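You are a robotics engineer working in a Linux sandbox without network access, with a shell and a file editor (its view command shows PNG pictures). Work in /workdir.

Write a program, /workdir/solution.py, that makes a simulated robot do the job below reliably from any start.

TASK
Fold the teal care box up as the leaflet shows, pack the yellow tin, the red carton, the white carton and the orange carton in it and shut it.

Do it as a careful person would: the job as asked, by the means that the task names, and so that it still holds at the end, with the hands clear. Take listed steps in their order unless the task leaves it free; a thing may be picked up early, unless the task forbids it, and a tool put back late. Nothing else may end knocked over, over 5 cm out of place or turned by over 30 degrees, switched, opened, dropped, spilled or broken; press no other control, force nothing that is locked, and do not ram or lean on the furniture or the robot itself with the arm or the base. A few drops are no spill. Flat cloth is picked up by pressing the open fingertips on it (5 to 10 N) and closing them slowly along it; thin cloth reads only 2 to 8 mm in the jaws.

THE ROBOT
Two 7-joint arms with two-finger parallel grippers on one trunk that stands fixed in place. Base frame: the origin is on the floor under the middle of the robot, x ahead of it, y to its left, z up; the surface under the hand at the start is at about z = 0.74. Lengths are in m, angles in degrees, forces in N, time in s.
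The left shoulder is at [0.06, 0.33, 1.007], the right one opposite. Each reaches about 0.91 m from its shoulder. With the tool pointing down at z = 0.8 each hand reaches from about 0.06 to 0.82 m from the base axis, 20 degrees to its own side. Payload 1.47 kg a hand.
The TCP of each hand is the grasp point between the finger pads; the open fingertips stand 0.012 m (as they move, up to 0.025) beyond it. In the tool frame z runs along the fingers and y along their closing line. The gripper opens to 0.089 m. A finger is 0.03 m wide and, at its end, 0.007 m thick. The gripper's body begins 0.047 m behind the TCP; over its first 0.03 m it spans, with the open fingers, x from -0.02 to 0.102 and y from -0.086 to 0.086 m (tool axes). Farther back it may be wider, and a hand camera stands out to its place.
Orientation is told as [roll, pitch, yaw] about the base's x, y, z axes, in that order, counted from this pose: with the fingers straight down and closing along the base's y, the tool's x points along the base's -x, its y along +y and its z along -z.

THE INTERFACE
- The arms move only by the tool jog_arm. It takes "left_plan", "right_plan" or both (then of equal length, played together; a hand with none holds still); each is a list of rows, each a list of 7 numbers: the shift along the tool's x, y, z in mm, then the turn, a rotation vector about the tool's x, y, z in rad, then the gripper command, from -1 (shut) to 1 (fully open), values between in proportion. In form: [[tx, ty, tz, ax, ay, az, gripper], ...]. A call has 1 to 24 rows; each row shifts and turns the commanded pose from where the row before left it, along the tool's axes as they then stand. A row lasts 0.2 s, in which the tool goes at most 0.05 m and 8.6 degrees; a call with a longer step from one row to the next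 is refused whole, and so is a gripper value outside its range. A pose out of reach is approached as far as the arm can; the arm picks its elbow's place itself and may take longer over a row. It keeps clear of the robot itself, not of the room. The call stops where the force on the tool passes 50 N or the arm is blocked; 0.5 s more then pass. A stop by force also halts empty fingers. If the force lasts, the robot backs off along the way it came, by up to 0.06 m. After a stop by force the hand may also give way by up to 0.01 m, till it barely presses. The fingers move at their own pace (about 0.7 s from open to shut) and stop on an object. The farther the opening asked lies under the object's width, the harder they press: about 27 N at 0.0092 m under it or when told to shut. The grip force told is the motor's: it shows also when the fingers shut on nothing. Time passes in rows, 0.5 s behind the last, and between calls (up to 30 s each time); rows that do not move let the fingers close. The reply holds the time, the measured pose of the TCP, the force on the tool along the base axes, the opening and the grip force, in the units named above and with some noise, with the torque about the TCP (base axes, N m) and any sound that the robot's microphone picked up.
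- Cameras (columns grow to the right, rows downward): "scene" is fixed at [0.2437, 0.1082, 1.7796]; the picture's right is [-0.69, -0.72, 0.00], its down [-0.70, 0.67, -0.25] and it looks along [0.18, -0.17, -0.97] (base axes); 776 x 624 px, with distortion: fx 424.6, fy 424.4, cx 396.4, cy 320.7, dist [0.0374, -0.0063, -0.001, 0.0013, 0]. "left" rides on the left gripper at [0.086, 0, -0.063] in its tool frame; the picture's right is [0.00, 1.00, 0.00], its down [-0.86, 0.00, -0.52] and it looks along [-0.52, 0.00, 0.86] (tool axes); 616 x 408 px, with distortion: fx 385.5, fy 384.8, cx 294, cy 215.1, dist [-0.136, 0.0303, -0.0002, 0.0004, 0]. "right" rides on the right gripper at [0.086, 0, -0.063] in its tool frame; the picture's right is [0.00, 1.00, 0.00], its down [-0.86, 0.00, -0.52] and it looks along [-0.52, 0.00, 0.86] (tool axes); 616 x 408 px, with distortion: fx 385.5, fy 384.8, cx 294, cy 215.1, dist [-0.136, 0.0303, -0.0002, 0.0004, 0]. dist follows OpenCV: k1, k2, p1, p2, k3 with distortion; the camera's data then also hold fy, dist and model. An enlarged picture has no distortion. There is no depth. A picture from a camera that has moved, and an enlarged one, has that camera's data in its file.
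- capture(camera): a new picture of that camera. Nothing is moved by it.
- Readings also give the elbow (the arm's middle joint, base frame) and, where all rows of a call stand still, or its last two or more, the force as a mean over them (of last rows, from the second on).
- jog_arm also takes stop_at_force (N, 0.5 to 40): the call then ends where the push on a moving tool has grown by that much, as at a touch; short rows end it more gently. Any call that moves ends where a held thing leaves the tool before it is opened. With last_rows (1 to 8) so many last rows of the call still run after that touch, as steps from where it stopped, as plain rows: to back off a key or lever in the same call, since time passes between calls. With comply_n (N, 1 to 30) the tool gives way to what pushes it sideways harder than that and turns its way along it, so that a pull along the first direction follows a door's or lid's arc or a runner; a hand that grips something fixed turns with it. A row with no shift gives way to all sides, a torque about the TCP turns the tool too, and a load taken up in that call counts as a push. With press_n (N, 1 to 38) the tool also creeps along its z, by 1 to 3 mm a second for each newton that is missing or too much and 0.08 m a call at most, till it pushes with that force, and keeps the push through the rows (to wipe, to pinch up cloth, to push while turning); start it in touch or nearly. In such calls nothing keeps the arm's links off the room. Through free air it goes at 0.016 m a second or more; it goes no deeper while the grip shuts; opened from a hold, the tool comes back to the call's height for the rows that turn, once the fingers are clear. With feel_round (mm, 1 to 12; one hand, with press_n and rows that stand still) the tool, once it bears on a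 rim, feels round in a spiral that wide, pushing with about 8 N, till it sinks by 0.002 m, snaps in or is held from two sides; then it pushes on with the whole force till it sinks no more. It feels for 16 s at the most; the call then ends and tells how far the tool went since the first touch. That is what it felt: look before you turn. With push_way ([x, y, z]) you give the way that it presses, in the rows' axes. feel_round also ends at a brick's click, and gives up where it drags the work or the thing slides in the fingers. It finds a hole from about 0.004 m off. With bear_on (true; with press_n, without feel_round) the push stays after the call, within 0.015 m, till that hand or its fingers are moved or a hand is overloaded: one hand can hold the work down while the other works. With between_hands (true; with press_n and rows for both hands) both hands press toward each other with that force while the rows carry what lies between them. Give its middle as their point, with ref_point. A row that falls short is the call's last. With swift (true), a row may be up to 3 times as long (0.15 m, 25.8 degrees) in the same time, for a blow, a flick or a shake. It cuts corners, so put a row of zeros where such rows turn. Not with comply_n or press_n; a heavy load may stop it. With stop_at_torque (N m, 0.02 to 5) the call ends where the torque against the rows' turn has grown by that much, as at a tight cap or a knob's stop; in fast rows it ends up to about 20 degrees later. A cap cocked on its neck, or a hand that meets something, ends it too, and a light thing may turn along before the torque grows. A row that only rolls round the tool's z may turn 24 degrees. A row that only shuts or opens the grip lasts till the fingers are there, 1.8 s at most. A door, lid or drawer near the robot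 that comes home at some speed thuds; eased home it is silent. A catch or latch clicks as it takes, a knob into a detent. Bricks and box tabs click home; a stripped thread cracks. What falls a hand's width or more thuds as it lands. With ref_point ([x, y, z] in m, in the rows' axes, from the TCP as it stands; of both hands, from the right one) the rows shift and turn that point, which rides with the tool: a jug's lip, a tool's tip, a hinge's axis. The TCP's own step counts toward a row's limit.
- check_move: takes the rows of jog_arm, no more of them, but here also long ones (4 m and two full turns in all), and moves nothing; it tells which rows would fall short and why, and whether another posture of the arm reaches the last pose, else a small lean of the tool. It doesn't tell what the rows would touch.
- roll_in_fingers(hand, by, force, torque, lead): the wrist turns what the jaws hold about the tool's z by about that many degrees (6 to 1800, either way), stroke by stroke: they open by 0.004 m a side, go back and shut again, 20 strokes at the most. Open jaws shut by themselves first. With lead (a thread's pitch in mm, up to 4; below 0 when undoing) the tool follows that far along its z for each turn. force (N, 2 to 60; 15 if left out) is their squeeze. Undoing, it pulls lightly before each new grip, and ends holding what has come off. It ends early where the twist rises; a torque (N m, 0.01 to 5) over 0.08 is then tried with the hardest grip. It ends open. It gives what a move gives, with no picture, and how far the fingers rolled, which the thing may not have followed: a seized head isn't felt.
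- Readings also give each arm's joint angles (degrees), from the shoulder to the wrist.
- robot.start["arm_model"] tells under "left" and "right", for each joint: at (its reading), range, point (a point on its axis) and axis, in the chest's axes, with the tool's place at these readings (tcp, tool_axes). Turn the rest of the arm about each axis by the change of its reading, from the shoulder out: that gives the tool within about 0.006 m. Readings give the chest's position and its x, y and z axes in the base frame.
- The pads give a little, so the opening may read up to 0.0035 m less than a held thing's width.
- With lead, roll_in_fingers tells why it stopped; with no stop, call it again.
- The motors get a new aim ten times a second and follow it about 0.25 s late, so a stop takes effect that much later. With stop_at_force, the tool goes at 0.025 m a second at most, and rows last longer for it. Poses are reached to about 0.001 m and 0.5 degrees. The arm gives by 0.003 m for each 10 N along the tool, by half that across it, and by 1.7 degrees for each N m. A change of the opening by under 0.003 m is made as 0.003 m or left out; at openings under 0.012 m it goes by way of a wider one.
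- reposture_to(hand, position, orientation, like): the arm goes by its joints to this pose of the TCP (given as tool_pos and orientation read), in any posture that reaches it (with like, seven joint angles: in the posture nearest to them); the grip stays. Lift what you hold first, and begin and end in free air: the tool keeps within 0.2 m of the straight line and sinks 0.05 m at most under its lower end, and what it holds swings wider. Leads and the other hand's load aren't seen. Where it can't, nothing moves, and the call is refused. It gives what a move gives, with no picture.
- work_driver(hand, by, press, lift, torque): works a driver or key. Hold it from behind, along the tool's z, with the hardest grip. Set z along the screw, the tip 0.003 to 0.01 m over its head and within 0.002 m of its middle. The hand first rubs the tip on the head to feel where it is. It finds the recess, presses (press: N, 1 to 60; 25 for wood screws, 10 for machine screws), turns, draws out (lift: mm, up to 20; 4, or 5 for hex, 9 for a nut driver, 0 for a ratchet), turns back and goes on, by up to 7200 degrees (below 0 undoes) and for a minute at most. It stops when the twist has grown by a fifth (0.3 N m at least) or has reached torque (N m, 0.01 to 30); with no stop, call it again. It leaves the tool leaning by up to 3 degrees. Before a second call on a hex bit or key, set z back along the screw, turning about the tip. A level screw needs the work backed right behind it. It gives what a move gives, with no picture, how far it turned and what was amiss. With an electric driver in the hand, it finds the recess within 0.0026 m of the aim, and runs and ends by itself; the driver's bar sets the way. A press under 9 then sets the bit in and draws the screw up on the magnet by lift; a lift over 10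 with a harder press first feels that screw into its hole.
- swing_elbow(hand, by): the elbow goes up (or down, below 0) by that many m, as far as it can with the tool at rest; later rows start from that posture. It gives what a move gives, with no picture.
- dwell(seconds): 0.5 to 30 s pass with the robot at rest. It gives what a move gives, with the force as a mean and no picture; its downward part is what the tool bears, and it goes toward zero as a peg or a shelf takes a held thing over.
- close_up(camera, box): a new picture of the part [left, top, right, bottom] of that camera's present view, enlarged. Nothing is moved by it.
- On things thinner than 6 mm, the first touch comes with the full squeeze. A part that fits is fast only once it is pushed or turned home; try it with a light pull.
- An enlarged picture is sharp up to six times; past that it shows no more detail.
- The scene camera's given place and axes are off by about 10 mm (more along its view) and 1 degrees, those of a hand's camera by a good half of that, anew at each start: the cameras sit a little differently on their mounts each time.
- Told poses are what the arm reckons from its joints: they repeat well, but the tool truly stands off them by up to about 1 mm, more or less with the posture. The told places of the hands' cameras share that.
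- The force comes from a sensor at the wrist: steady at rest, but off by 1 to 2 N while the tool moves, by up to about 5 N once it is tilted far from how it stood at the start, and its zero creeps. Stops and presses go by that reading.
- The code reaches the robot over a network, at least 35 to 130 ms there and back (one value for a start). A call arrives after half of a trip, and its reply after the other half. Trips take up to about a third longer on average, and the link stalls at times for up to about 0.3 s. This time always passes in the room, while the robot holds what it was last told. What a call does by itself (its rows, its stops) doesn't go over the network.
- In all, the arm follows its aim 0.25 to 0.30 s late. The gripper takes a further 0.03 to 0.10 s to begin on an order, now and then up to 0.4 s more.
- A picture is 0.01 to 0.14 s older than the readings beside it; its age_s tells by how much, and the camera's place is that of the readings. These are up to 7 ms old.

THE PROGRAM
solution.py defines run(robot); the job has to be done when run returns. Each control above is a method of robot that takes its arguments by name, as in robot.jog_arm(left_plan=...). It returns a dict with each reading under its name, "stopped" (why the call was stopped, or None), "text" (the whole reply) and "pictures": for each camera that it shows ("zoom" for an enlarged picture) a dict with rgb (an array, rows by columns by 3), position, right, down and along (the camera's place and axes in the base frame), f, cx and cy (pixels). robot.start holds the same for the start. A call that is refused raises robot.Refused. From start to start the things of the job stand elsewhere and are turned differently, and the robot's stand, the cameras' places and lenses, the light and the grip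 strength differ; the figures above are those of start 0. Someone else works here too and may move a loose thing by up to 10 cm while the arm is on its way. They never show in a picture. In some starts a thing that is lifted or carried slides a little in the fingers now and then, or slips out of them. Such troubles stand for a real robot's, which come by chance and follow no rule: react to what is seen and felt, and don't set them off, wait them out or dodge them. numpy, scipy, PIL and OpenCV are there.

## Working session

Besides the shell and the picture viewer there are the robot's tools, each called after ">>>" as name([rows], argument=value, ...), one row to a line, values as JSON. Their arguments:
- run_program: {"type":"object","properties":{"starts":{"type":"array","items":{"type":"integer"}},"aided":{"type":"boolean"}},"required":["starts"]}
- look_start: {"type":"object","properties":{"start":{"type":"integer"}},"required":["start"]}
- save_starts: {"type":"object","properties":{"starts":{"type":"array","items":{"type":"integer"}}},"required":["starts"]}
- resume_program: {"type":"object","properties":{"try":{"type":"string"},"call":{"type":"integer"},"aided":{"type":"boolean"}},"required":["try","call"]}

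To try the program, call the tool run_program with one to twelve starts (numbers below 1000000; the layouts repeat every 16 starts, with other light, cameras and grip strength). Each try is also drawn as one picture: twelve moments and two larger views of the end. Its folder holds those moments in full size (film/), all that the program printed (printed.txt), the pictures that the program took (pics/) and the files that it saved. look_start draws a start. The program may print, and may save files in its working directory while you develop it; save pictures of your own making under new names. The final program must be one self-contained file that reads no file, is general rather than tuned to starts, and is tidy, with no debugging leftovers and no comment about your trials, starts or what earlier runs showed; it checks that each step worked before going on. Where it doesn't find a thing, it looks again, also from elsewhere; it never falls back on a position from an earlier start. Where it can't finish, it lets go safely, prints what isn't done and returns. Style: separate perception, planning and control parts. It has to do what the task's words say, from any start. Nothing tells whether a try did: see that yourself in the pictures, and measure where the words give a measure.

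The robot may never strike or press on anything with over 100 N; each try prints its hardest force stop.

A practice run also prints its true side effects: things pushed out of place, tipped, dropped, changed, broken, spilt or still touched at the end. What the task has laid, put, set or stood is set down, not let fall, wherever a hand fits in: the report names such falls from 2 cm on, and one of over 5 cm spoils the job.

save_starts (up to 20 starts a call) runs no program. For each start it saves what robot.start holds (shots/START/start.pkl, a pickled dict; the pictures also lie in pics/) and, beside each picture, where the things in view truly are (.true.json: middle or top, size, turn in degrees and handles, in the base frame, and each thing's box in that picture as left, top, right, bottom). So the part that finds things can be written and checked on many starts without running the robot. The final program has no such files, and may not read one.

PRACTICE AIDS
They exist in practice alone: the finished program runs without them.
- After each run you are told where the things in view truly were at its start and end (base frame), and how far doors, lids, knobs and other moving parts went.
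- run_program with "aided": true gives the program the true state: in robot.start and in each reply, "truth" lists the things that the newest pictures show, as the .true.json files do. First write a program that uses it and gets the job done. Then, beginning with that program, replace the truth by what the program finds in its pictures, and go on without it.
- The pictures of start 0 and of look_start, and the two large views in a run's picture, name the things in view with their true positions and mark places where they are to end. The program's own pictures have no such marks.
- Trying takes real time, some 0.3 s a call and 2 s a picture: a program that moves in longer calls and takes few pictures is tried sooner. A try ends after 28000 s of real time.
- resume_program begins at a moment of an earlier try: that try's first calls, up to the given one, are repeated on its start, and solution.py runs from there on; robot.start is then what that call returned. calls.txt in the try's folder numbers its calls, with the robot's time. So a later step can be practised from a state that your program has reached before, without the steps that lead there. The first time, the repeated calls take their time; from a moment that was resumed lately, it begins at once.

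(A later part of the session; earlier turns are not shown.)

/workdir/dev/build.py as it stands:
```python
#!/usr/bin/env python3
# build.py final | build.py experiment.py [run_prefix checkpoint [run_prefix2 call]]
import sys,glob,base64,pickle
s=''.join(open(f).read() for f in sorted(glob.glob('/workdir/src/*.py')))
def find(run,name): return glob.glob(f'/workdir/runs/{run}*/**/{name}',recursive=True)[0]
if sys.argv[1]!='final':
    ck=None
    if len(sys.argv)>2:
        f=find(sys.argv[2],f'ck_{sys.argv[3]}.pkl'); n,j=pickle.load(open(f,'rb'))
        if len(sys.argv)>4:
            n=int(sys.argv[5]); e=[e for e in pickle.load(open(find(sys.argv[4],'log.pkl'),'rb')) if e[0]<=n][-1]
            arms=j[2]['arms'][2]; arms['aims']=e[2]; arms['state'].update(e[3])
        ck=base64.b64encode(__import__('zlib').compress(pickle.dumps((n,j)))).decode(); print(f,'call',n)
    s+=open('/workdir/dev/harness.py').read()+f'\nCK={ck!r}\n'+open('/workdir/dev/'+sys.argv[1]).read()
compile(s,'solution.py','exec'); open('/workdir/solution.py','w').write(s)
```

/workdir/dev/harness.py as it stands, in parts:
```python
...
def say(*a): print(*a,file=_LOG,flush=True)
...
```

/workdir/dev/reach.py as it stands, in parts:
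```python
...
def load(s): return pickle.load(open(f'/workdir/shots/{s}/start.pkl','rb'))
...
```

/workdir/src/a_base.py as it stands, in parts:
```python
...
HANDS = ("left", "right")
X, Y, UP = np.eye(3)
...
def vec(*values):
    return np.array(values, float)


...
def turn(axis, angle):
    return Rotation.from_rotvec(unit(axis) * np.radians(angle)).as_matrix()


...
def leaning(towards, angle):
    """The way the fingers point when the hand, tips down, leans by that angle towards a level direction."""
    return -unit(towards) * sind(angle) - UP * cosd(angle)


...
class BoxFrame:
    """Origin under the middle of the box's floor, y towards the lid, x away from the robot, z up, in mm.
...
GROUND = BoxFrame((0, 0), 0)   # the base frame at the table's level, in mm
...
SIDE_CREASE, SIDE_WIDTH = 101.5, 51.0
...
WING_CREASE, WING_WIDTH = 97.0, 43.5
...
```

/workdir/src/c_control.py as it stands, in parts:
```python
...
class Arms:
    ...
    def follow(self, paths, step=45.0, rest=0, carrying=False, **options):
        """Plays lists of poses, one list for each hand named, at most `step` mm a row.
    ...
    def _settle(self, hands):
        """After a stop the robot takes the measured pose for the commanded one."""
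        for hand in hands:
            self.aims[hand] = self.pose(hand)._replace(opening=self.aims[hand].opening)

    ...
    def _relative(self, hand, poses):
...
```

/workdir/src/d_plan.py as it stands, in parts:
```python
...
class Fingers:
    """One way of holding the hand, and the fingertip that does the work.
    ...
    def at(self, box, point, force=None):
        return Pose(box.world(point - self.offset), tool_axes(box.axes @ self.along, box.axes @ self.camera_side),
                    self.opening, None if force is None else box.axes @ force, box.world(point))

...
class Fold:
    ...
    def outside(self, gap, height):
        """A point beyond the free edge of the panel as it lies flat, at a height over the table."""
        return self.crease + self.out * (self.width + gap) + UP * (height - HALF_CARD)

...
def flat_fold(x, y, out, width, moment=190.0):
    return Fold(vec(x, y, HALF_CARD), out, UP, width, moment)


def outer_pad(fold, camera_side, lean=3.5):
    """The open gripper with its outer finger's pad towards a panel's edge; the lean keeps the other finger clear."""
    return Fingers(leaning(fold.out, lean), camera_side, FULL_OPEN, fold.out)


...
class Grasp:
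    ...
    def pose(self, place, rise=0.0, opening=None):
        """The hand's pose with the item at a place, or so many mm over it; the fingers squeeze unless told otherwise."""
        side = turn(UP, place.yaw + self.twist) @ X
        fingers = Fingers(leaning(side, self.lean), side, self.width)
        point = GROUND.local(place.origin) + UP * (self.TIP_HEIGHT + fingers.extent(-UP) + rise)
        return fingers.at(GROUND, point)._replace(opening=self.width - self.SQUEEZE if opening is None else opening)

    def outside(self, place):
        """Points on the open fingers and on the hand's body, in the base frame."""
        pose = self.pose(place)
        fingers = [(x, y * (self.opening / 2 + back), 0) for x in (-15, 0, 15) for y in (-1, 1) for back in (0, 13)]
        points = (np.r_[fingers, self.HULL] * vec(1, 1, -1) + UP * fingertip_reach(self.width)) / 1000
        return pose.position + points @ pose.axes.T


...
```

```bash
cd /workdir; cat src/b_perception.py
```

```text
# ---------------------------------------------------------------------------------------------------------------
# Perception
# ---------------------------------------------------------------------------------------------------------------
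# A tint tells how much a pixel looks like a thing, from its colour as a multiple of the table's: 1 or more on
# the thing, 0 or less elsewhere.

def teal(r, g, b):
    return np.minimum(g - r, 1.3 * b - 0.65 * (r + g)) / 0.25


def yellow(r, g, b):
    return (g - 0.6 * b - 0.4 - 0.5 * np.maximum(0, r - g - 0.25)) / 0.3


def red(r, g, b):
    return np.minimum(r - g, r - 3 * g + 2 * b) / 0.3


def orange(r, g, b):
    return np.minimum(r - 1.25 * g + 0.25 * b, 2 * (g - b)) / 0.22


def white(r, g, b):
    return np.minimum(b - 0.7 * r - 0.3, r - 0.5) / 0.22


def bare(r, g, b):
    return np.minimum(2 - np.hypot(r - g, b - g) / (0.06 * g + 0.005), (0.075 * g + r - b) / 0.03)


class Shape:
    """A thing as it is looked for: its outline (mm, anticlockwise), the height of its top and its tint.

    `foot` is how far down its sides show the same tint; `shows` picks the stretches of the outline to go by, and
    `least` is the share of them that has to be seen.
    """

    def __init__(self, outline, top, tint, foot=None, period=360.0, shows=None, least=0.7):
        self.outline, self.top, self.tint, self.period = np.array(outline, float), top, tint, period
        self.foot, self.least = top if foot is None else foot, least
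        spacing = min(6.0, np.ptp(self.outline, axis=0).min() / 12)
        points, normals = [], []
        for begin, end in zip(self.outline, np.roll(self.outline, -1, axis=0)):
            length, way = np.linalg.norm(end - begin), unit(end - begin)
            for along in np.linspace(0, length, round(max(0, length - 1.5) / spacing) + 2)[1:-1]:
                if shows is None or shows(*(begin + way * along)):
                    points.append([*(begin + way * along), 0])
                    normals.append([way[1], -way[0], 0])
        self.points, self.normals = np.array(points), np.array(normals)


def mirrored(half):
    return half + [(-x, y) for x, y in reversed(half)]


def rectangle(length, width):
    return mirrored([(length / 2, -width / 2), (length / 2, width / 2)])


def circle(radius):
    return [(radius * cosd(angle), radius * sind(angle)) for angle in range(0, 360, 10)]


BLANK_OUTLINE = mirrored([
    (39, -188.5), (42, -191.5), (70, -191.5), (73, -188.5), (95.3, -188.5), (98.6, -137.6), (141.3, -137.6),
    (150.8, -117), (150.8, -78.2), (152.6, -78), (152.6, 78), (150.8, 78.2), (150.8, 115.8), (141.6, 136.2),
    (99, 136.2), (99, 139.4), (106.8, 141.5), (113.8, 146.1), (122.5, 155.2), (131.9, 169.7), (140.2, 186.7),
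    (140.4, 262.4), (98.4, 279.6), (98.4, 285), (92.2, 286), (80.2, 329)])

# The box at each stage, by the edges whose place is then known.
BLANK = Shape(BLANK_OUTLINE, 3, teal, shows=lambda x, y: not (abs(x) < 112 and 130 < y < 146), least=0.4)
FLAT_ENDS = Shape(BLANK_OUTLINE, 3, teal, shows=lambda x, y: y < -142 or y > 150, least=0.2)
FLAT_LID = Shape(BLANK_OUTLINE, 3, teal, shows=lambda x, y: y > 150, least=0.4)
TRAY = Shape(mirrored([(101.5, -83.1), (101.5, 80)]), 53, teal, 1.5, shows=lambda x, y: y < 72, least=0.4)
SHUT_BOX = Shape(rectangle(204, 166.2), 56, teal, 1.5)

Item = namedtuple("Item", "name length width height shape")
RED = Item("red carton", 70, 42, 20, Shape(rectangle(70, 42), 20, red, 0, 180))
TIN = Item("yellow tin", 52, 52, 20, Shape(circle(24.5), 20, yellow, period=1))
WHITE = Item("white carton", 80, 36, 18, Shape(rectangle(80, 36), 18, white, period=180))
ORANGE = Item("orange carton", 60, 34, 20, Shape(rectangle(60, 34), 20, orange, 0, 180))
ITEMS = (RED, TIN, WHITE, ORANGE)

# Where a thing lies: the origin of its outline (m, base frame) and its turn about the vertical.
Place = namedtuple("Place", "origin yaw")

# Points of an outline and their normals (shape's frame), the rays to the edges seen there (camera's axes), and
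# whether an edge was found at all.
Edges = namedtuple("Edges", "points normals rays found")


def laid(points, place):
    """Points of a shape (mm) in the base frame."""
    return place.origin + points @ turn(UP, place.yaw).T / 1000


class Picture:
    """A hand camera's picture, its colours as multiples of the table's."""

    def __init__(self, data, hand, cast):
        self.hand = hand
        self.told = np.array(data["position"]), np.column_stack([data["right"], data["down"], data["along"]])
        self.position, self.axes = self.told
        self.lens = data["f"], data.get("fy", data["f"]), data["cx"], data["cy"], *data.get("dist", [0] * 5)
        colour = cv2.GaussianBlur(np.asarray(data["rgb"], np.float32), (0, 0), 0.8) / cast.astype(np.float32)
        pixels = colour[::4, ::4].reshape(-1, 3)
        table = pixels[(np.ptp(pixels, axis=1) < 0.08 * pixels[:, 1]) & (pixels[:, 1] > 60), 1]
        self.colour = colour / np.float32(np.median(table) if len(table) > 300 else 130)

    def mounted(self, error):
        """The camera's position and axes, given how it sits off its told place (mm and degrees, its own axes)."""
        position, axes = self.told
        return position + axes @ error[:3] / 1000, axes @ Rotation.from_rotvec(np.radians(error[3:])).as_matrix()

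    def sample(self, points):
        """The colours at a 2-d array of points in the base frame, not a number outside the picture."""
        fx, fy, cx, cy, k1, k2, p1, p2, k3 = self.lens
        local = (points - self.position) @ self.axes
        x, y = np.moveaxis(local[..., :2] / np.maximum(local[..., 2:], 1e-3), -1, 0).clip(-1.5, 1.5)
        square = x * x + y * y
        scale = 1 + square * (k1 + square * (k2 + square * k3))
        column = cx + fx * (x * scale + 2 * p1 * x * y + p2 * (square + 2 * x * x))
        row = cy + fy * (y * scale + 2 * p2 * x * y + p1 * (square + 2 * y * y))
        return cv2.remap(self.colour, np.float32(column), np.float32(row), cv2.INTER_LINEAR,
                         borderValue=(np.nan,) * 3)

    def tint(self, tint, points):
        """A tint at points, and whether they show: the robot's black fingers hide what is behind them."""
        colours = self.sample(points)
        return np.nan_to_num(tint(*np.moveaxis(colours, -1, 0))), np.nan_to_num(colours).max(axis=-1) > 0.42

    def edges(self, shape, place, reach):
        """Looks for a shape's outline within `reach` mm of where it is expected.

        Gives the Edges for those of its points that are in view.
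        """
        normals = shape.normals @ turn(UP, place.yaw).T
        facing = ((self.position - laid(shape.points, place)) * normals).sum(axis=1) > 0
        points = shape.points + np.outer(np.where(facing, shape.foot, shape.top), UP)
        offsets = np.arange(-reach - 4, reach + 4.1, 0.5)
        lines = laid(points, place)[:, None] + normals[:, None] * offsets[:, None] / 1000
        level, shows = self.tint(shape.tint, lines)
        inside, outside = level[:, :-16], level[:, 16:]
        plausible = shows[:, :-16] & shows[:, 16:] & (inside > 0.45) & (outside < np.minimum(0.6 * inside, inside - 0.4))
        fall = level[:, 5:-11] - level[:, 11:-5]
        best = np.argmax(fall * plausible * (1 - 0.4 * np.abs(offsets[8:-8]) / reach), axis=1)
        rows = np.arange(len(points))
        near = np.clip(best[:, None] + np.arange(-3, 4), 0, fall.shape[1] - 1)
        weights = np.maximum(fall[rows[:, None], near] - 0.5 * fall[rows, best][:, None], 1e-6)
        offset = (weights * offsets[8:-8][near]).sum(axis=1) / weights.sum(axis=1)
        rays = (laid(points, place) + normals * offset[:, None] / 1000 - self.position) @ self.axes
        middle = len(offsets) // 2
        in_view = shows[:, middle - 8] & shows[:, middle + 8]
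        found = plausible[rows, best] & (fall[rows, best] > 0.2)
        return Edges(points[in_view], shape.normals[in_view], rays[in_view], found[in_view])


def tint_map(pictures, tint, centre, half, cell, height):
    """A tint on a level square grid (x by y), 0 to 1, not a number where no picture shows it; and the grid."""
    steps = np.arange(-int(half / cell), int(half / cell) + 1) * cell
    grid = np.dstack(np.meshgrid(centre[0] + steps, centre[1] + steps, [height], indexing="ij"))
    total, count = np.zeros(grid.shape[:2]), np.zeros(grid.shape[:2])
    for picture in pictures:
        level, shows = picture.tint(tint, grid)
        total += level.clip(0, 1) * shows
        count += shows
    return np.where(count > 0, total / np.maximum(count, 1), np.nan), grid


def search(pictures, shape, near, half, turn_range=360.0):
    """The best few places for a shape in a square round a place, by how its tint stands out along its outline."""
    radius = np.linalg.norm(shape.outline, axis=1).max()
    cell = float(np.clip(radius / 50, 3, 6))
    size = int((radius + 20) / cell)
    level = near.origin[2]
    tints, grid = tint_map(pictures, shape.tint, near.origin, half + size * cell / 1000, cell / 1000, level + shape.top / 1000)
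    tints = np.nan_to_num(tints, nan=0.4).astype(np.float32)
    span = min(turn_range, shape.period)
    scores, yaws = [], near.yaw + np.arange(-span / 2, span / 2, np.degrees(2.2 * cell / radius))
    for yaw in yaws:
        def cells(points):
            return (points[:, :2] @ turn(UP, yaw)[:2, :2].T / cell + size)[:, ::-1]

        body, band = np.zeros((2, 2 * size + 1, 2 * size + 1), np.uint8)
        cv2.fillPoly(body, [np.int32(cells(shape.outline) * 16)], 1, shift=4)
        for point in cells(shape.points).round().astype(int):
            cv2.circle(band, point.tolist(), int(28 / cell), 1, -1)
        ring = (cv2.dilate(body, cv2.getStructuringElement(cv2.MORPH_ELLIPSE, (9, 9))) - body) * band
        body *= band
        scores.append(cv2.matchTemplate(tints, np.float32(body / body.sum() - ring / ring.sum()), cv2.TM_CCORR))
    best, turns, places = np.max(scores, axis=0), np.argmax(scores, axis=0), []
    while len(places) < 4 and best.max() > 0.25:
        i, j = np.unravel_index(np.argmax(best), best.shape)
        places.append(Place(vec(*grid[i + size, j + size, :2], level), yaws[turns[i, j]]))
        cv2.circle(best, (int(j), int(i)), int(40 / cell), 0, -1)
    return places


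def misses(edges, place, position, axes):
    """How far (mm) the edges found lie outside the outline of a shape at that place."""
    points, normals, rays, _ = edges
    points, rays = laid(points, place), rays @ axes.T
    seen = position + rays * ((points[:, 2] - position[2]) / rays[:, 2])[:, None]
    return ((seen - points) * (normals @ turn(UP, place.yaw).T)).sum(axis=1) * 1000


def shifted(place, by):
    return Place(place.origin + vec(by[0], by[1], 0) / 1000, place.yaw + by[2])


def fit(pictures, shape, place):
    """Fits a shape's outline to the pictures, beginning at a place. Gives None unless they bear it out."""
    for reach in (14, 7, 3):
        edges = [picture.edges(shape, place, reach) for picture in pictures]
        found = np.concatenate([e.found for e in edges])

        def residuals(by):
            gaps = [misses(e, shifted(place, by), p.position, p.axes) for p, e in zip(pictures, edges)]
            return np.r_[np.concatenate(gaps) * found, by * vec(0.02, 0.02, 0.02 if shape.period > 1 else 10)]

        result = least_squares(residuals, np.zeros(3), loss="cauchy", f_scale=reach / 4, max_nfev=15)
        place = shifted(place, result.x)
    good = found & (np.abs(result.fun[:-3]) < 2.0)
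    normals = np.concatenate([e.normals for e in edges])[good, :2]
    covered = len(np.unique(np.concatenate([e.points for e in edges])[good, :2], axis=0))
    firm = np.linalg.eigvalsh(normals.T @ normals)[0] > 4 and good.sum() > 0.5 * len(good)
    return place if firm and covered >= shape.least * len(shape.points) else None


def locate(pictures, shape, near, half=0.16, turn_range=360.0):
    """Where a shape lies: where it was expected, or else anywhere in a square round there. None if it does not show."""
    place = fit(pictures, shape, near)
    if place is None:
        fits = (fit(pictures, shape, guess) for guess in search(pictures, shape, near, half, turn_range))
        place = next(filter(None, fits), None)
    return place


def calibrate(pictures, place):
    """Finds how the hand cameras truly sit, from pictures of the flat blank out of several directions."""
    errors = np.zeros((len(HANDS), 6))
    for reach in (20, 12, 6, 3, 3):
        edges = [picture.edges(BLANK, place, reach) for picture in pictures]

        def residuals(values):
            mounts = dict(zip(HANDS, values[3:].reshape(-1, 6)))
            gaps = [misses(e, shifted(place, values), *p.mounted(mounts[p.hand])) * e.found for p, e in zip(pictures, edges)]
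            return np.r_[np.concatenate(gaps), values[3:] * np.tile([0.3] * 3 + [3.0] * 3, len(HANDS)) * reach / 12]

        result = least_squares(residuals, np.r_[0, 0, 0, errors.ravel()], loss="cauchy", f_scale=reach / 3, max_nfev=12)
        place, errors = shifted(place, result.x), result.x[3:].reshape(-1, 6)
        for picture in pictures:
            picture.position, picture.axes = picture.mounted(errors[HANDS.index(picture.hand)])
    return place, dict(zip(HANDS, errors))


def colour_cast(images):
    """The table's colour as a camera shows it, green being 1: the commonest light, nearly grey colour."""
    pixels = np.concatenate([cv2.resize(np.float32(image), None, fx=0.2, fy=0.2, interpolation=cv2.INTER_AREA).reshape(-1, 3)
                             for image in images])
    ratios = pixels[pixels[:, 1] > 60]
    ratios = ratios / ratios[:, 1:2]
    cast = vec(1.05, 1.0, 0.87)
    for tolerance in (0.3, 0.15, 0.06):
        cast = np.median(ratios[np.abs(ratios - cast).max(axis=1) < tolerance], axis=0)
    return cast


class Table:
    """The table's front edge, where there is room on it, and where something tall stands."""

    CELL = 0.004

    def __init__(self, pictures, things):
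        tints, self.grid = tint_map(pictures, bare, (0.5, 0.0), 0.8, self.CELL, TABLE_LEVEL)
        x = self.grid[..., 0]
        rise = np.nansum(tints[2:] - tints[:-2], axis=1) * (x[1:-1, 0] < 0.65)
        rows = np.argmax(rise) + np.arange(-2, 3)
        self.edge = np.average(x[rows + 1, 0], weights=np.maximum(rise[rows], 0))
        known = np.zeros(x.shape, np.uint8)
        for shape, place in things:
            corners = self.cells(laid(np.c_[shape.outline, np.zeros(len(shape.outline))], place))
            cv2.fillPoly(known, [np.int32(corners[:, ::-1])], 1)
        free = (np.nan_to_num(tints) > 0.35) | (cv2.dilate(known, np.ones((11, 11))) > 0)
        other = cv2.morphologyEx(np.uint8(~free), cv2.MORPH_OPEN, np.ones((5, 5))) > 0
        self.room_map = self.distances(other | (x < self.edge))
        self.tall_map = self.distances(other & ~np.isnan(tints) & (x > self.edge + 0.1) & (np.abs(self.grid[..., 1]) < 0.48))

    def distances(self, marked):
        return cv2.distanceTransform(np.uint8(~marked), cv2.DIST_L2, 5) * self.CELL * 1000

    def cells(self, points):
        return ((points[:, :2] - self.grid[0, 0, :2]) / self.CELL).round().astype(int).clip(0, len(self.grid) - 1)

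    def room(self, points):
        """How far (mm) the bare table goes on round each point."""
        return self.room_map[tuple(self.cells(points).T)]

    def clearance(self, points):
        """How far (mm) each point is from what stands on the table besides the things of the job."""
        return self.tall_map[tuple(self.cells(points).T)]


class Eyes:
    """The hand cameras, with what has been learnt about their colours and their mounts."""

    def __init__(self, arms):
        self.arms = arms
        self.casts = {}
        self.errors = {hand: np.zeros(6) for hand in HANDS}

    def shoot(self, hands):
        return [(hand, self.arms.call("capture", camera=hand)["pictures"][hand]) for hand in hands]

    def develop(self, shots):
        pictures = []
        for hand, data in shots:
            if hand not in self.casts:
                self.casts[hand] = colour_cast([other["rgb"] for name, other in shots if name == hand])
            picture = Picture(data, hand, self.casts[hand])
            picture.position, picture.axes = picture.mounted(self.errors[hand])
            pictures.append(picture)
        return pictures

    def take(self, hands):
        return self.develop(self.shoot(hands))

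    def learn(self, pictures):
        """Finds the flat blank anywhere on the table and calibrates the cameras on it."""
        for guess in search(pictures, BLANK, Place(vec(0.55, 0, TABLE_LEVEL), 0.0), 0.4):
            place, errors = calibrate(pictures, guess)
            if fit(pictures, BLANK, place):
                self.errors = errors
                return place
            for picture in pictures:
                picture.position, picture.axes = picture.told
        return None
```

```bash
cd /workdir; cat dev/harness.py; cat dev/l; cat dev/data.py; ls runs/061_start16 runs/060_start16
```

```text
# ======== dev harness ========
import pickle as _pk, base64 as _b64, traceback as _tb
np.set_printoptions(precision=1,suppress=True,linewidth=160)
import sys as _sys
_LOG=open('log.txt','w')
def say(*a): print(*a,file=_LOG,flush=True)
class _Spy:
    def __init__(s,robot,n): s.r=robot; s.start=robot.start; s.Refused=robot.Refused; s.n=n; s.log=[]; s.job=None; s.truth=robot.start.get('truth')
    def __getattr__(s,name):
        f=getattr(s.r,name)
        def g(**k):
            r=f(**k); s.n+=name!='check_move'
            if 'truth' in r: s.truth=r['truth']
            extra=[l for l in r['text'].split('\n') if not l.startswith(('left_','right_','chest','time','left joints','right joints')) and 'times; it' not in l and not l.startswith(('the things','truth'))]
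            extra=[l[:170] for l in extra if l.strip() and 'changed by as much' not in l and 'stops so far' not in l]
            if s.job and 'left_tool_pos' in r and name not in('capture','close_up'):
                s.job.arms.state.update(r); fr=_sys._getframe(1); names=[]
                while fr:
                    if fr.f_code.co_name not in('call','follow','move','experiment','run','travel','<module>') and isinstance(fr.f_locals.get('self'),(Job,Arms)): names.append(fr.f_code.co_name)
                    fr=fr.f_back
                rep(s.job,'<'.join(names[:2])+('!' if r['stopped'] else ''),*[h for h in HANDS if h+'_plan' in k or k.get('hand')==h])
                s.log.append((s.n,name,dict(s.job.arms.aims),{a:b for a,b in r.items() if a not in('pictures','text')}))
            if extra and name not in('capture','close_up'): say('   !',extra)
            return r
        return g
SHORT={'left side':'ls','right side':'rs','left front ear':'lfe','right front ear':'rfe','left back ear':'lbe','right back ear':'rbe','front wall':'fw','wall top':'wt','inner wall':'iw','back wall':'bw','lid':'lid','lid flap':'flap','left lid wing':'lw','right lid wing':'rw'}
def truth(job): return {t['name'].replace('teal care box ',''):t for t in (job.arms.robot.truth or [])}
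_last={}
def _f(v,n=1): return '['+' '.join(f'{x:.{n}f}' for x in v)+']'
def rep(job,tag,*hands):
    t=truth(job); b=t.get('teal care box'); s=f"{job.arms.robot.n} {job.arms.state['time']:.0f}s {tag}"
    if job.box:
        for h in hands:
            p=job.arms.pose(h); s+=f" |{'L' if h==job.lid_hand else 'F'} {_f(job.box.local(p.position+p.axes[:,2]*fingertip_reach(p.opening)/1000))} F{_f(job.box.axes.T@job.arms.force(h))} w{job.arms.opening(h):.0f}"
    s+=' |'
    for n,v in sorted(t.items()):
        if 'now' in v and abs(v['now']-_last.get(n,0))>1.2: s+=f" {SHORT[n]}={v['now']:.0f}"; _last[n]=v['now']
    if b and job.box:
        d=f" d{_f(job.box.local(b['centre'])[:2],0)} {wrap(b['yaw']-job.box.yaw):.0f}".replace('-0','0')+(f" tilt{b['tilt']}" if b['tilt'] else '')
        if d!=_last.get('d'): s+=d; _last['d']=d
    say(s)
def true_box(job):
    t=truth(job); b=t['teal care box']; pts=[(vec(0,0),b['centre'][:2])]
    for n,p in(('lid',(0,132.6)),('back wall',(0,81.6)),('front wall',(0,-81.6)),('left side',(-101.5,0)),('right side',(101.5,0)),('lid flap',(0,285.6)),('wall top',(0,-132.6))):
        if n in t and abs(t[n]['pivot'][2]-.7415)<.0016: pts.append((vec(*p)/1000,t[n]['pivot'][:2]))
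    f=lambda x: np.r_[np.concatenate([x[:2]+turn(UP,x[2])[:2,:2]@p-q for p,q in pts]),wrap(x[2]-b['yaw'])*.001]
    x=least_squares(f,[*b['centre'][:2],b['yaw']]).x
    return BoxFrame(x[:2],x[2])
def snap(job,point=(0,0,0),half=0.2):
    c=job.scene0; d=job.box.world(point)-c['position']; z=d@c['along']; u=c['cx']+c['f']*(d@c['right'])/z; v=c['cy']+c['f']*(d@c['down'])/z; w=c['f']*half/z
    job.arms.robot.close_up(camera='scene',box=[int(max(0,u-w)),int(max(0,v-w*.8)),int(min(775,u+w)),int(min(623,v+w*.8))])
def checkpoint(job,name):
    r=job.arms.robot; job.arms.robot=None; st=job.arms.state; job.arms.state={k:v for k,v in st.items() if k not in('pictures','text')}
    try: open(f'ck_{name}.pkl','wb').write(_pk.dumps((r.n,_plain(job))))
    except Exception as e: print('ck failed',e)
    job.arms.robot=r; say(f'== ck {name} call {r.n} t {st["time"]}')
def _plain(o):
    if isinstance(o,tuple) and hasattr(o,'_fields'): return ('@nt',type(o).__name__,[_plain(x) for x in o])
    if isinstance(o,dict): return {k:_plain(v) for k,v in o.items()}
    if isinstance(o,list): return [_plain(v) for v in o]
    if type(o).__name__ in globals() and isinstance(globals()[type(o).__name__],type) and hasattr(o,'__dict__'): return ('@ob',type(o).__name__,{k:(v.astype('f4') if k=='grid' else _plain(v)) for k,v in o.__dict__.items() if not(k=='arms' and type(o).__name__!='Job')})
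    return o
def _live(o):
    if isinstance(o,tuple) and len(o)==3 and isinstance(o[0],str) and o[0]=='@nt': return globals()[o[1]](*[_live(x) for x in o[2]])
    if isinstance(o,tuple) and len(o)==3 and isinstance(o[0],str) and o[0]=='@ob':
        x=object.__new__(globals()[o[1]]); x.__dict__.update({k:_live(v) for k,v in o[2].items()}); return x
    if isinstance(o,dict): return {k:_live(v) for k,v in o.items()}
    if isinstance(o,list): return [_live(v) for v in o]
    return o
def run(robot):
    if CK:
        n,j=_pk.loads(__import__('zlib').decompress(_b64.b64decode(CK))); job=_live(j); spy=_Spy(robot,n); job.arms.robot=spy
        job.eyes.arms=job.arms
    else:
        spy=_Spy(robot,0); job=Job(spy); job.scene0={k:v for k,v in robot.start['pictures']['scene'].items() if k!='rgb'}
    spy.job=job
    try: experiment(job)
    except Exception: say(_tb.format_exc()[-700:])
    open('log.pkl','wb').write(_pk.dumps(_plain([list(x) for x in spy.log])))

def steps(job,first=0,last=99):
    for i,(what,step) in list(enumerate(job.steps()))[first:last]:
        step(); checkpoint(job,f's{i+1}')
#!/bin/bash
d=$(ls -d /workdir/runs/* | tail -${2:-1} | head -1); echo $d; cat $(find $d -name log.txt) | tail -n +${1:-1}
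import glob,json,pickle,numpy as np,cv2,os
def pic(f):
    c=json.load(open(f[:-4]+'.json')); c={k:(np.array(v) if isinstance(v,list) else v) for k,v in c.items()}
    c['rgb']=cv2.imread(f)[...,::-1].copy(); c['hand']='left' if 'left' in os.path.basename(f) else 'right'; c['file']=f; return c
def pics(run,skip0=True):
    d=glob.glob(f'/workdir/runs/{run}*')[0]
    return [pic(f) for f in sorted(glob.glob(d+'/pics/*.png')) if ('left' in f or 'right' in f) and not(skip0 and '000_' in f)]
def things(start):
    T={}
    for f in glob.glob(f'/workdir/shots/{start%16}/pics/*.true.json'):
        for t in json.load(open(f))['things']: T[t['name']]=t
    return T
POSES=np.load('/workdir/dev/true_poses.npy')
runs/060_start16:
calls.txt
ck_s1.pkl
film
film.png
log.pkl
log.txt
pics
printed.txt
solution.py

runs/061_start16:
calls.txt
film
film.png
log.pkl
log.txt
printed.txt
solution.py
```

```bash
cd /workdir; cat runs/061_start16/printed.txt | head -40; cat runs/061_start16/calls.txt | tail -12 | cut -c1-400; find runs/061_start16 -name 'log.txt' | xargs tail -20 | cut -c1-300
```

```text
51 70.7 s capture
52 72.9 s jog_arm
53 74.1 s jog_arm
54 79.5 s jog_arm
55 80.3 s jog_arm
56 80.4 s check_move
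57 81.2 s jog_arm
58 81.2 s check_move
59 82.0 s jog_arm
60 82.1 s check_move
61 82.9 s jog_arm
62 83.7 s jog_arm
every row is in reach
57 82s  |F [-168.3 56.3 2.5] F[1.7 -1.4 14.4] w0 |L [-97.9 275.7 2.9] F[4.6 -6.7 14.7] w0 |
82.0 [-24.9, 11.9, 54.0, 151.9, 15.7, 14.0, 13.4] [0.3835, -0.1118, 0.7666] [6.6, 4.8, 14.7] None
   ! ['every row is in reach']
every row is in reach
58 83s  |F [-168.5 56.6 2.6] F[1.8 -1.5 14.7] w0 |L [-100.2 278.6 3.0] F[5.8 -5.5 14.5] w0 |
82.9 [-25.9, 11.4, 55.2, 152.5, 16.9, 13.9, 12.6] [0.3804, -0.1137, 0.7667] [7.3, 3.3, 14.5] None
59 84s ! |F [-170.4 53.5 3.3] F[-3.1 -2.9 4.3] w0 |L [-102.1 278.3 3.3] F[-3.4 1.9 9.5] w0 |
   ! ['stopped in row 2 (right hand): the force on the tool passed its limit at 50 N (the readings are from after the stop); the commanded pose is now the measured one']
Traceback (most recent call last):
  File "solution.py", line 1520, in run
    try: experiment(job)
         ~~~~~~~~~~^^^^^
  File "solution.py", line 1539, in experiment
    a.follow({h:[Fingers(-UP,X).at(GROUND,vec(450,s*300,200))] for h,s in(('left',1),('right',-1))})
    ~~~~~~~~^^^^^^^^^^^^^^^^^^^^^^^^^^^^^^^^^^^^^^^^^^^^^^^^^^^^^^^^^^^^^^^^^^^^^^^^^^^^^^^^^^^^^^^^
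  File "solution.py", line 578, in follow
    raise Trouble("the arm met something: " + why)
<run_path>.Trouble: the arm met something: stopped in row 2 (right hand): the force on the tool passed its limit at 50 N (the readings are from after the stop); the commanded pose is now the measured one
```

```bash
cd /workdir; python3 - <<'E'
import pickle,numpy as np
s=pickle.load(open('shots/0/start.pkl','rb'))
for h in ('left','right'):
    m=s['arm_model'][h]; print(h,np.round(m['range'],0).tolist()); print(np.round(m['point'],3).tolist())
E
cat runs/060_start16/log.txt | cut -c1-220 | tail -32
```

```text
left [[-175.0, 175.0], [-116.0, 118.0], [-175.0, 175.0], [-3.0, 181.0], [-175.0, 175.0], [-95.0, 178.0], [-175.0, 175.0]]
[[0.06, 0.33, 0.0], [0.06, 0.33, 0.0], [0.018, 0.457, 0.261], [0.066, 0.441, 0.276], [0.384, 0.293, 0.278], [0.384, 0.293, 0.278], [0.45, 0.255, 0.181]]
right [[-175.0, 175.0], [-116.0, 118.0], [-175.0, 175.0], [-3.0, 181.0], [-175.0, 175.0], [-95.0, 178.0], [-175.0, 175.0]]
[[0.06, -0.33, 0.0], [0.06, -0.33, 0.0], [0.039, -0.475, 0.254], [0.082, -0.45, 0.272], [0.364, -0.242, 0.299], [0.364, -0.242, 0.299], [0.421, -0.192, 0.202]]
36 52s look<seek |F [-186.5 -251.2 290.2] F[0.2 0.2 0.1] w89 |
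38 55s look<take |L [154.8 389.9 128.7] F[0.1 0.1 0.1] w89 |
40 57s take<make_room |L [152.9 390.1 32.6] F[-0.2 0.2 0.0] w62 |
41 58s feel<take |L [152.9 389.5 10.0] F[0.0 0.1 -0.1] w62 |
42 60s take<make_room |L [152.9 389.5 6.2] F[-0.1 -0.1 0.0] w35 |
43 62s carry<set_aside |L [165.3 432.4 18.0] F[0.1 0.2 -0.1] w35 |
44 64s feel<set_aside! |L [165.7 431.9 6.3] F[0.0 0.0 0.4] w35 |
45 65s release<set_aside |L [165.6 432.0 10.2] F[-0.1 0.3 -0.1] w62 |
46 66s release<set_aside |L [164.5 432.4 59.5] F[0.1 0.1 -0.1] w62 |
47 69s look<seek |L [132.5 443.8 290.5] F[0.1 -0.6 -0.2] w89 |
49 71s look<find_box |F [-85.9 -68.7 260.5] F[0.0 0.3 0.2] w89 |L [19.5 232.5 261.2] F[0.1 -0.3 0.2] w89 |
52 73s drag<straighten |F [-29.8 -29.3 7.1] F[0.2 -0.2 -0.5] w0 |L [-30.9 200.8 6.9] F[0.1 0.1 -0.3] w0 |
53 74s drag<straighten |F [-29.9 -29.3 2.2] F[0.1 -1.2 12.2] w0 |L [-30.6 200.6 2.9] F[0.5 0.3 12.7] w0 |
54 80s drag<straighten |F [-166.9 54.5 2.5] F[3.8 -2.9 12.6] w0 |L [-92.9 271.4 2.7] F[3.9 -2.5 16.6] w0 | d[-81 51] 8
55 80s drag<straighten! |F [-168.2 54.3 3.4] F[-1.1 -1.4 2.4] w0 |L [-94.1 272.6 3.5] F[-0.3 0.5 3.7] w0 | d[-82 52] 9
   ! ['stopped in row 1 (right hand): the force on the tool passed its limit at 50 N (the readings are from after the stop); the commanded pose is now the measured one']
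  File "solution.py", line 1529, in experiment
    def experiment(job): steps(job)
                         ~~~~~^^^^^
  File "solution.py", line 1526, in steps
    step(); checkpoint(job,f's{i+1}')
    ~~~~^^
  File "solution.py", line 1430, in straighten
    self.drag(target)
    ~~~~~~~~~^^^^^^^^
  File "solution.py", line 984, in drag
    arms.follow(paths, step=8)
    ~~~~~~~~~~~^^^^^^^^^^^^^^^
  File "solution.py", line 578, in follow
    raise Trouble("the arm met something: " + why)
<run_path>.Trouble: the arm met something: stopped in row 1 (right hand): the force on the tool passed its limit at 50 N (the readings are from after the stop); the commanded pose is now the measured one
```

View /workdir/runs/061_start16/film.png

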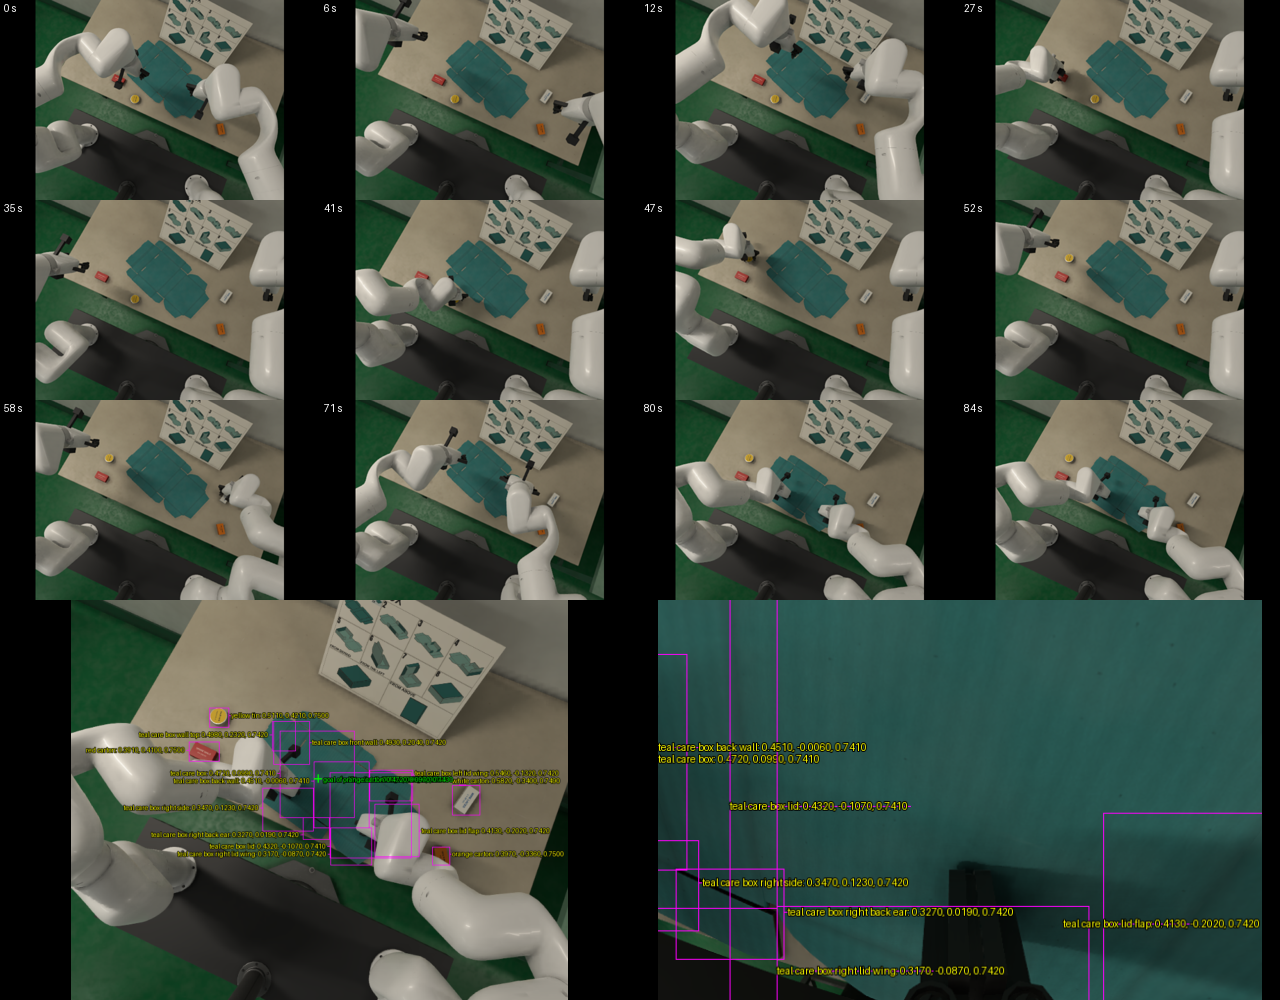

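```bash
cd /workdir; python3 - <<'E'
import pickle,numpy as np
for r in ('060_start16','061_start16'):
    L=pickle.load(open(f'runs/{r}/log.pkl','rb'))
    for e in L[-8:]:
        s=e[3]; print(r,e[0],s['time'],s['right_joint angles'],s['right_elbow'],s['right_tool_pos'],s['right_orientation'],'| L',s['left_joint angles'])
E
```

```text
060_start16 45 65.2 [-3.4, 26.5, 2.4, 116.8, -1.8, 36.8, 12.2] [0.238, -0.3381, 1.2461] [0.5804, -0.3401, 0.7709] [0.0, 0.0, 168.0] | L [6.5, -35.1, -20.0, 146.4, -7.5, 36.8, -8.3]
060_start16 46 66.2 [-3.5, 20.6, 2.6, 116.1, -1.3, 43.3, 11.9] [0.2118, -0.337, 1.263] [0.5792, -0.3402, 0.8202] [0.0, 0.0, 168.0] | L [6.5, -35.1, -20.0, 146.4, -7.5, 36.8, -8.3]
060_start16 47 68.6 [-2.4, -20.7, 0.8, 137.8, 2.3, 31.6, -3.2] [0.006, -0.327, 1.3002] [0.5388, -0.3403, 1.0411] [-0.1, 31.3, -180.0] | L [6.5, -35.1, -20.0, 146.4, -7.5, 36.8, -8.3]
060_start16 49 70.6 [-3.6, -15.9, 33.4, 134.2, -12.6, 32.4, 39.9] [0.024, -0.2991, 1.301] [0.5023, -0.1035, 1.0118] [-0.1, 31.3, -180.0] | L [7.8, -22.8, 8.5, 143.6, -10.1, 29.5, 24.1]
060_start16 52 72.9 [2.7, 20.8, 27.4, 135.1, 3.0, 15.2, 44.3] [0.206, -0.299, 1.264] [0.4688, -0.0632, 0.7706] [-15.1, 0.0, 160.6] | L [12.8, 27.3, 1.2, 115.6, 22.6, 40.8, -23.2]
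060_start16 53 74.1 [3.4, 21.6, 26.6, 134.6, 2.4, 15.1, 44.7] [0.2099, -0.2969, 1.2621] [0.4692, -0.0631, 0.7666] [-14.8, -0.1, 160.6] | L [12.8, 27.9, 1.3, 115.7, 22.7, 40.0, -23.4]
060_start16 54 79.5 [-23.0, 12.7, 51.8, 150.6, 13.7, 14.7, 15.1] [0.1649, -0.3299, 1.286] [0.3889, -0.1096, 0.7664] [-15.1, -0.1, 179.4] | L [20.7, 7.1, 8.3, 149.7, 37.7, 20.2, -7.4]
060_start16 55 80.4 [-23.4, 12.3, 52.2, 150.7, 14.1, 15.2, 14.7] [0.163, -0.3292, 1.2859] [0.3875, -0.1103, 0.7672] [-15.0, -0.3, 179.5] | L [20.7, 6.8, 8.3, 150.0, 37.4, 20.3, -7.1]
061_start16 55 80.3 [-23.0, 12.7, 51.8, 150.7, 13.7, 14.7, 15.1] [0.165, -0.3299, 1.2861] [0.3888, -0.1097, 0.7665] [-15.1, -0.1, 179.4] | L [20.6, 7.1, 8.3, 149.7, 37.8, 20.2, -7.5]
061_start16 56 81.2 [-24.0, 12.4, 52.9, 151.3, 14.7, 14.2, 14.2] [0.163, -0.33, 1.286] [0.3864, -0.1104, 0.7664] [-15.3, 0.1, 179.4] | L [20.6, 7.1, 8.4, 149.8, 37.9, 20.3, -7.6]
061_start16 57 82.0 [-24.9, 11.9, 54.0, 151.9, 15.7, 14.0, 13.4] [0.1601, -0.3298, 1.2871] [0.3835, -0.1118, 0.7666] [-15.3, 0.2, 179.5] | L [20.7, 7.0, 8.5, 149.8, 37.9, 20.3, -7.6]
061_start16 58 82.9 [-25.9, 11.4, 55.2, 152.5, 16.9, 13.9, 12.6] [0.157, -0.3289, 1.2879] [0.3804, -0.1137, 0.7667] [-15.3, 0.1, 179.3] | L [20.7, 7.0, 8.5, 149.8, 38.0, 20.4, -7.6]
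061_start16 59 83.7 [-26.0, 11.1, 55.6, 152.5, 17.2, 14.3, 12.4] [0.156, -0.3291, 1.2891] [0.3788, -0.1128, 0.767] [-15.2, 0.0, 179.6] | L [21.0, 6.6, 7.6, 149.9, 36.2, 21.3, -6.5]
```

```bash
cd /workdir; cat > dev/x17.py <<'E'
def experiment(job):
    a=job.arms
    def show(r): say(r['time'],r['right_joint angles'],r['right_elbow'],r['right_tool_pos'],r['right_ft_force'],r['stopped'])
    def row(d): return (a.aims['right'].axes.T@np.array(d,float)).tolist()+[0,0,0,-1]
    R=a.robot.r
    for d in ((0,0,10),(0,0,45),(10,-30,30)):
        say(d,R.check_move(right_plan=[row(d)])['text'][:300])
    for k in range(8):
        show(R.jog_arm(right_plan=[row((0,0,3+k))]))
    for d in ((0,0,20),(0,0,-20),(-20,0,0),(-20,0,0),(0,-20,0),(0,0,40),(0,0,-40)):
        show(R.jog_arm(right_plan=[row(d)]))
    a.state.update(R.jog_arm(right_plan=[row((0,0,0))])); a._settle(HANDS)
    a.follow({h:[a.pose(h)._replace(position=a.pose(h).position+UP*.06),Fingers(-UP,X).at(GROUND,vec(450,s*300,200))] for h,s in(('left',1),('right',-1))})
    def probe(hand,pose):
        here=a.aims[hand]; up=pose._replace(position=pose.position+UP*.07); rows=a._relative(hand,[up,pose]); a.aims[hand]=here
        t=R.check_move(**{hand+'_plan':rows})['text']; m=re.findall(r'short by ([0-9.]+)',t)
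        return m[-1] if m else ('ok' if 'short' not in t else t[:80])
    for bx in(.35,.37,.39):
      for by in(-.095,-.06,-.03):
        B=BoxFrame((bx,by),0); o=f'{bx} {by}'
        for lean in (-3,10):
          o+=f' | lean{lean}'
          for hand,y in(('right',-1),('left',1)):
            o+=' ear '+probe(hand,Fingers(turn(Y,lean)@leaning(y*Y,12),y*Y).at(B,vec(-160,y*100,13)))
        for hand,f,cs in(('right',flat_fold(-SIDE_CREASE,-10,-X,SIDE_WIDTH),-Y),('left',flat_fold(-WING_CREASE,212,-X,WING_WIDTH),Y)):
            o+=' | scoop '+probe(hand,outer_pad(f,cs,12).at(B,f.outside(8,-8)))+' down '+probe(hand,Fingers(-UP,cs).at(B,f.outside(9,12)))
        say(o)
E
python3 dev/build.py x17.py 060_start16 s1 060_start16 54
```

```text
/workdir/runs/060_start16/ck_s1.pkl call 54
```

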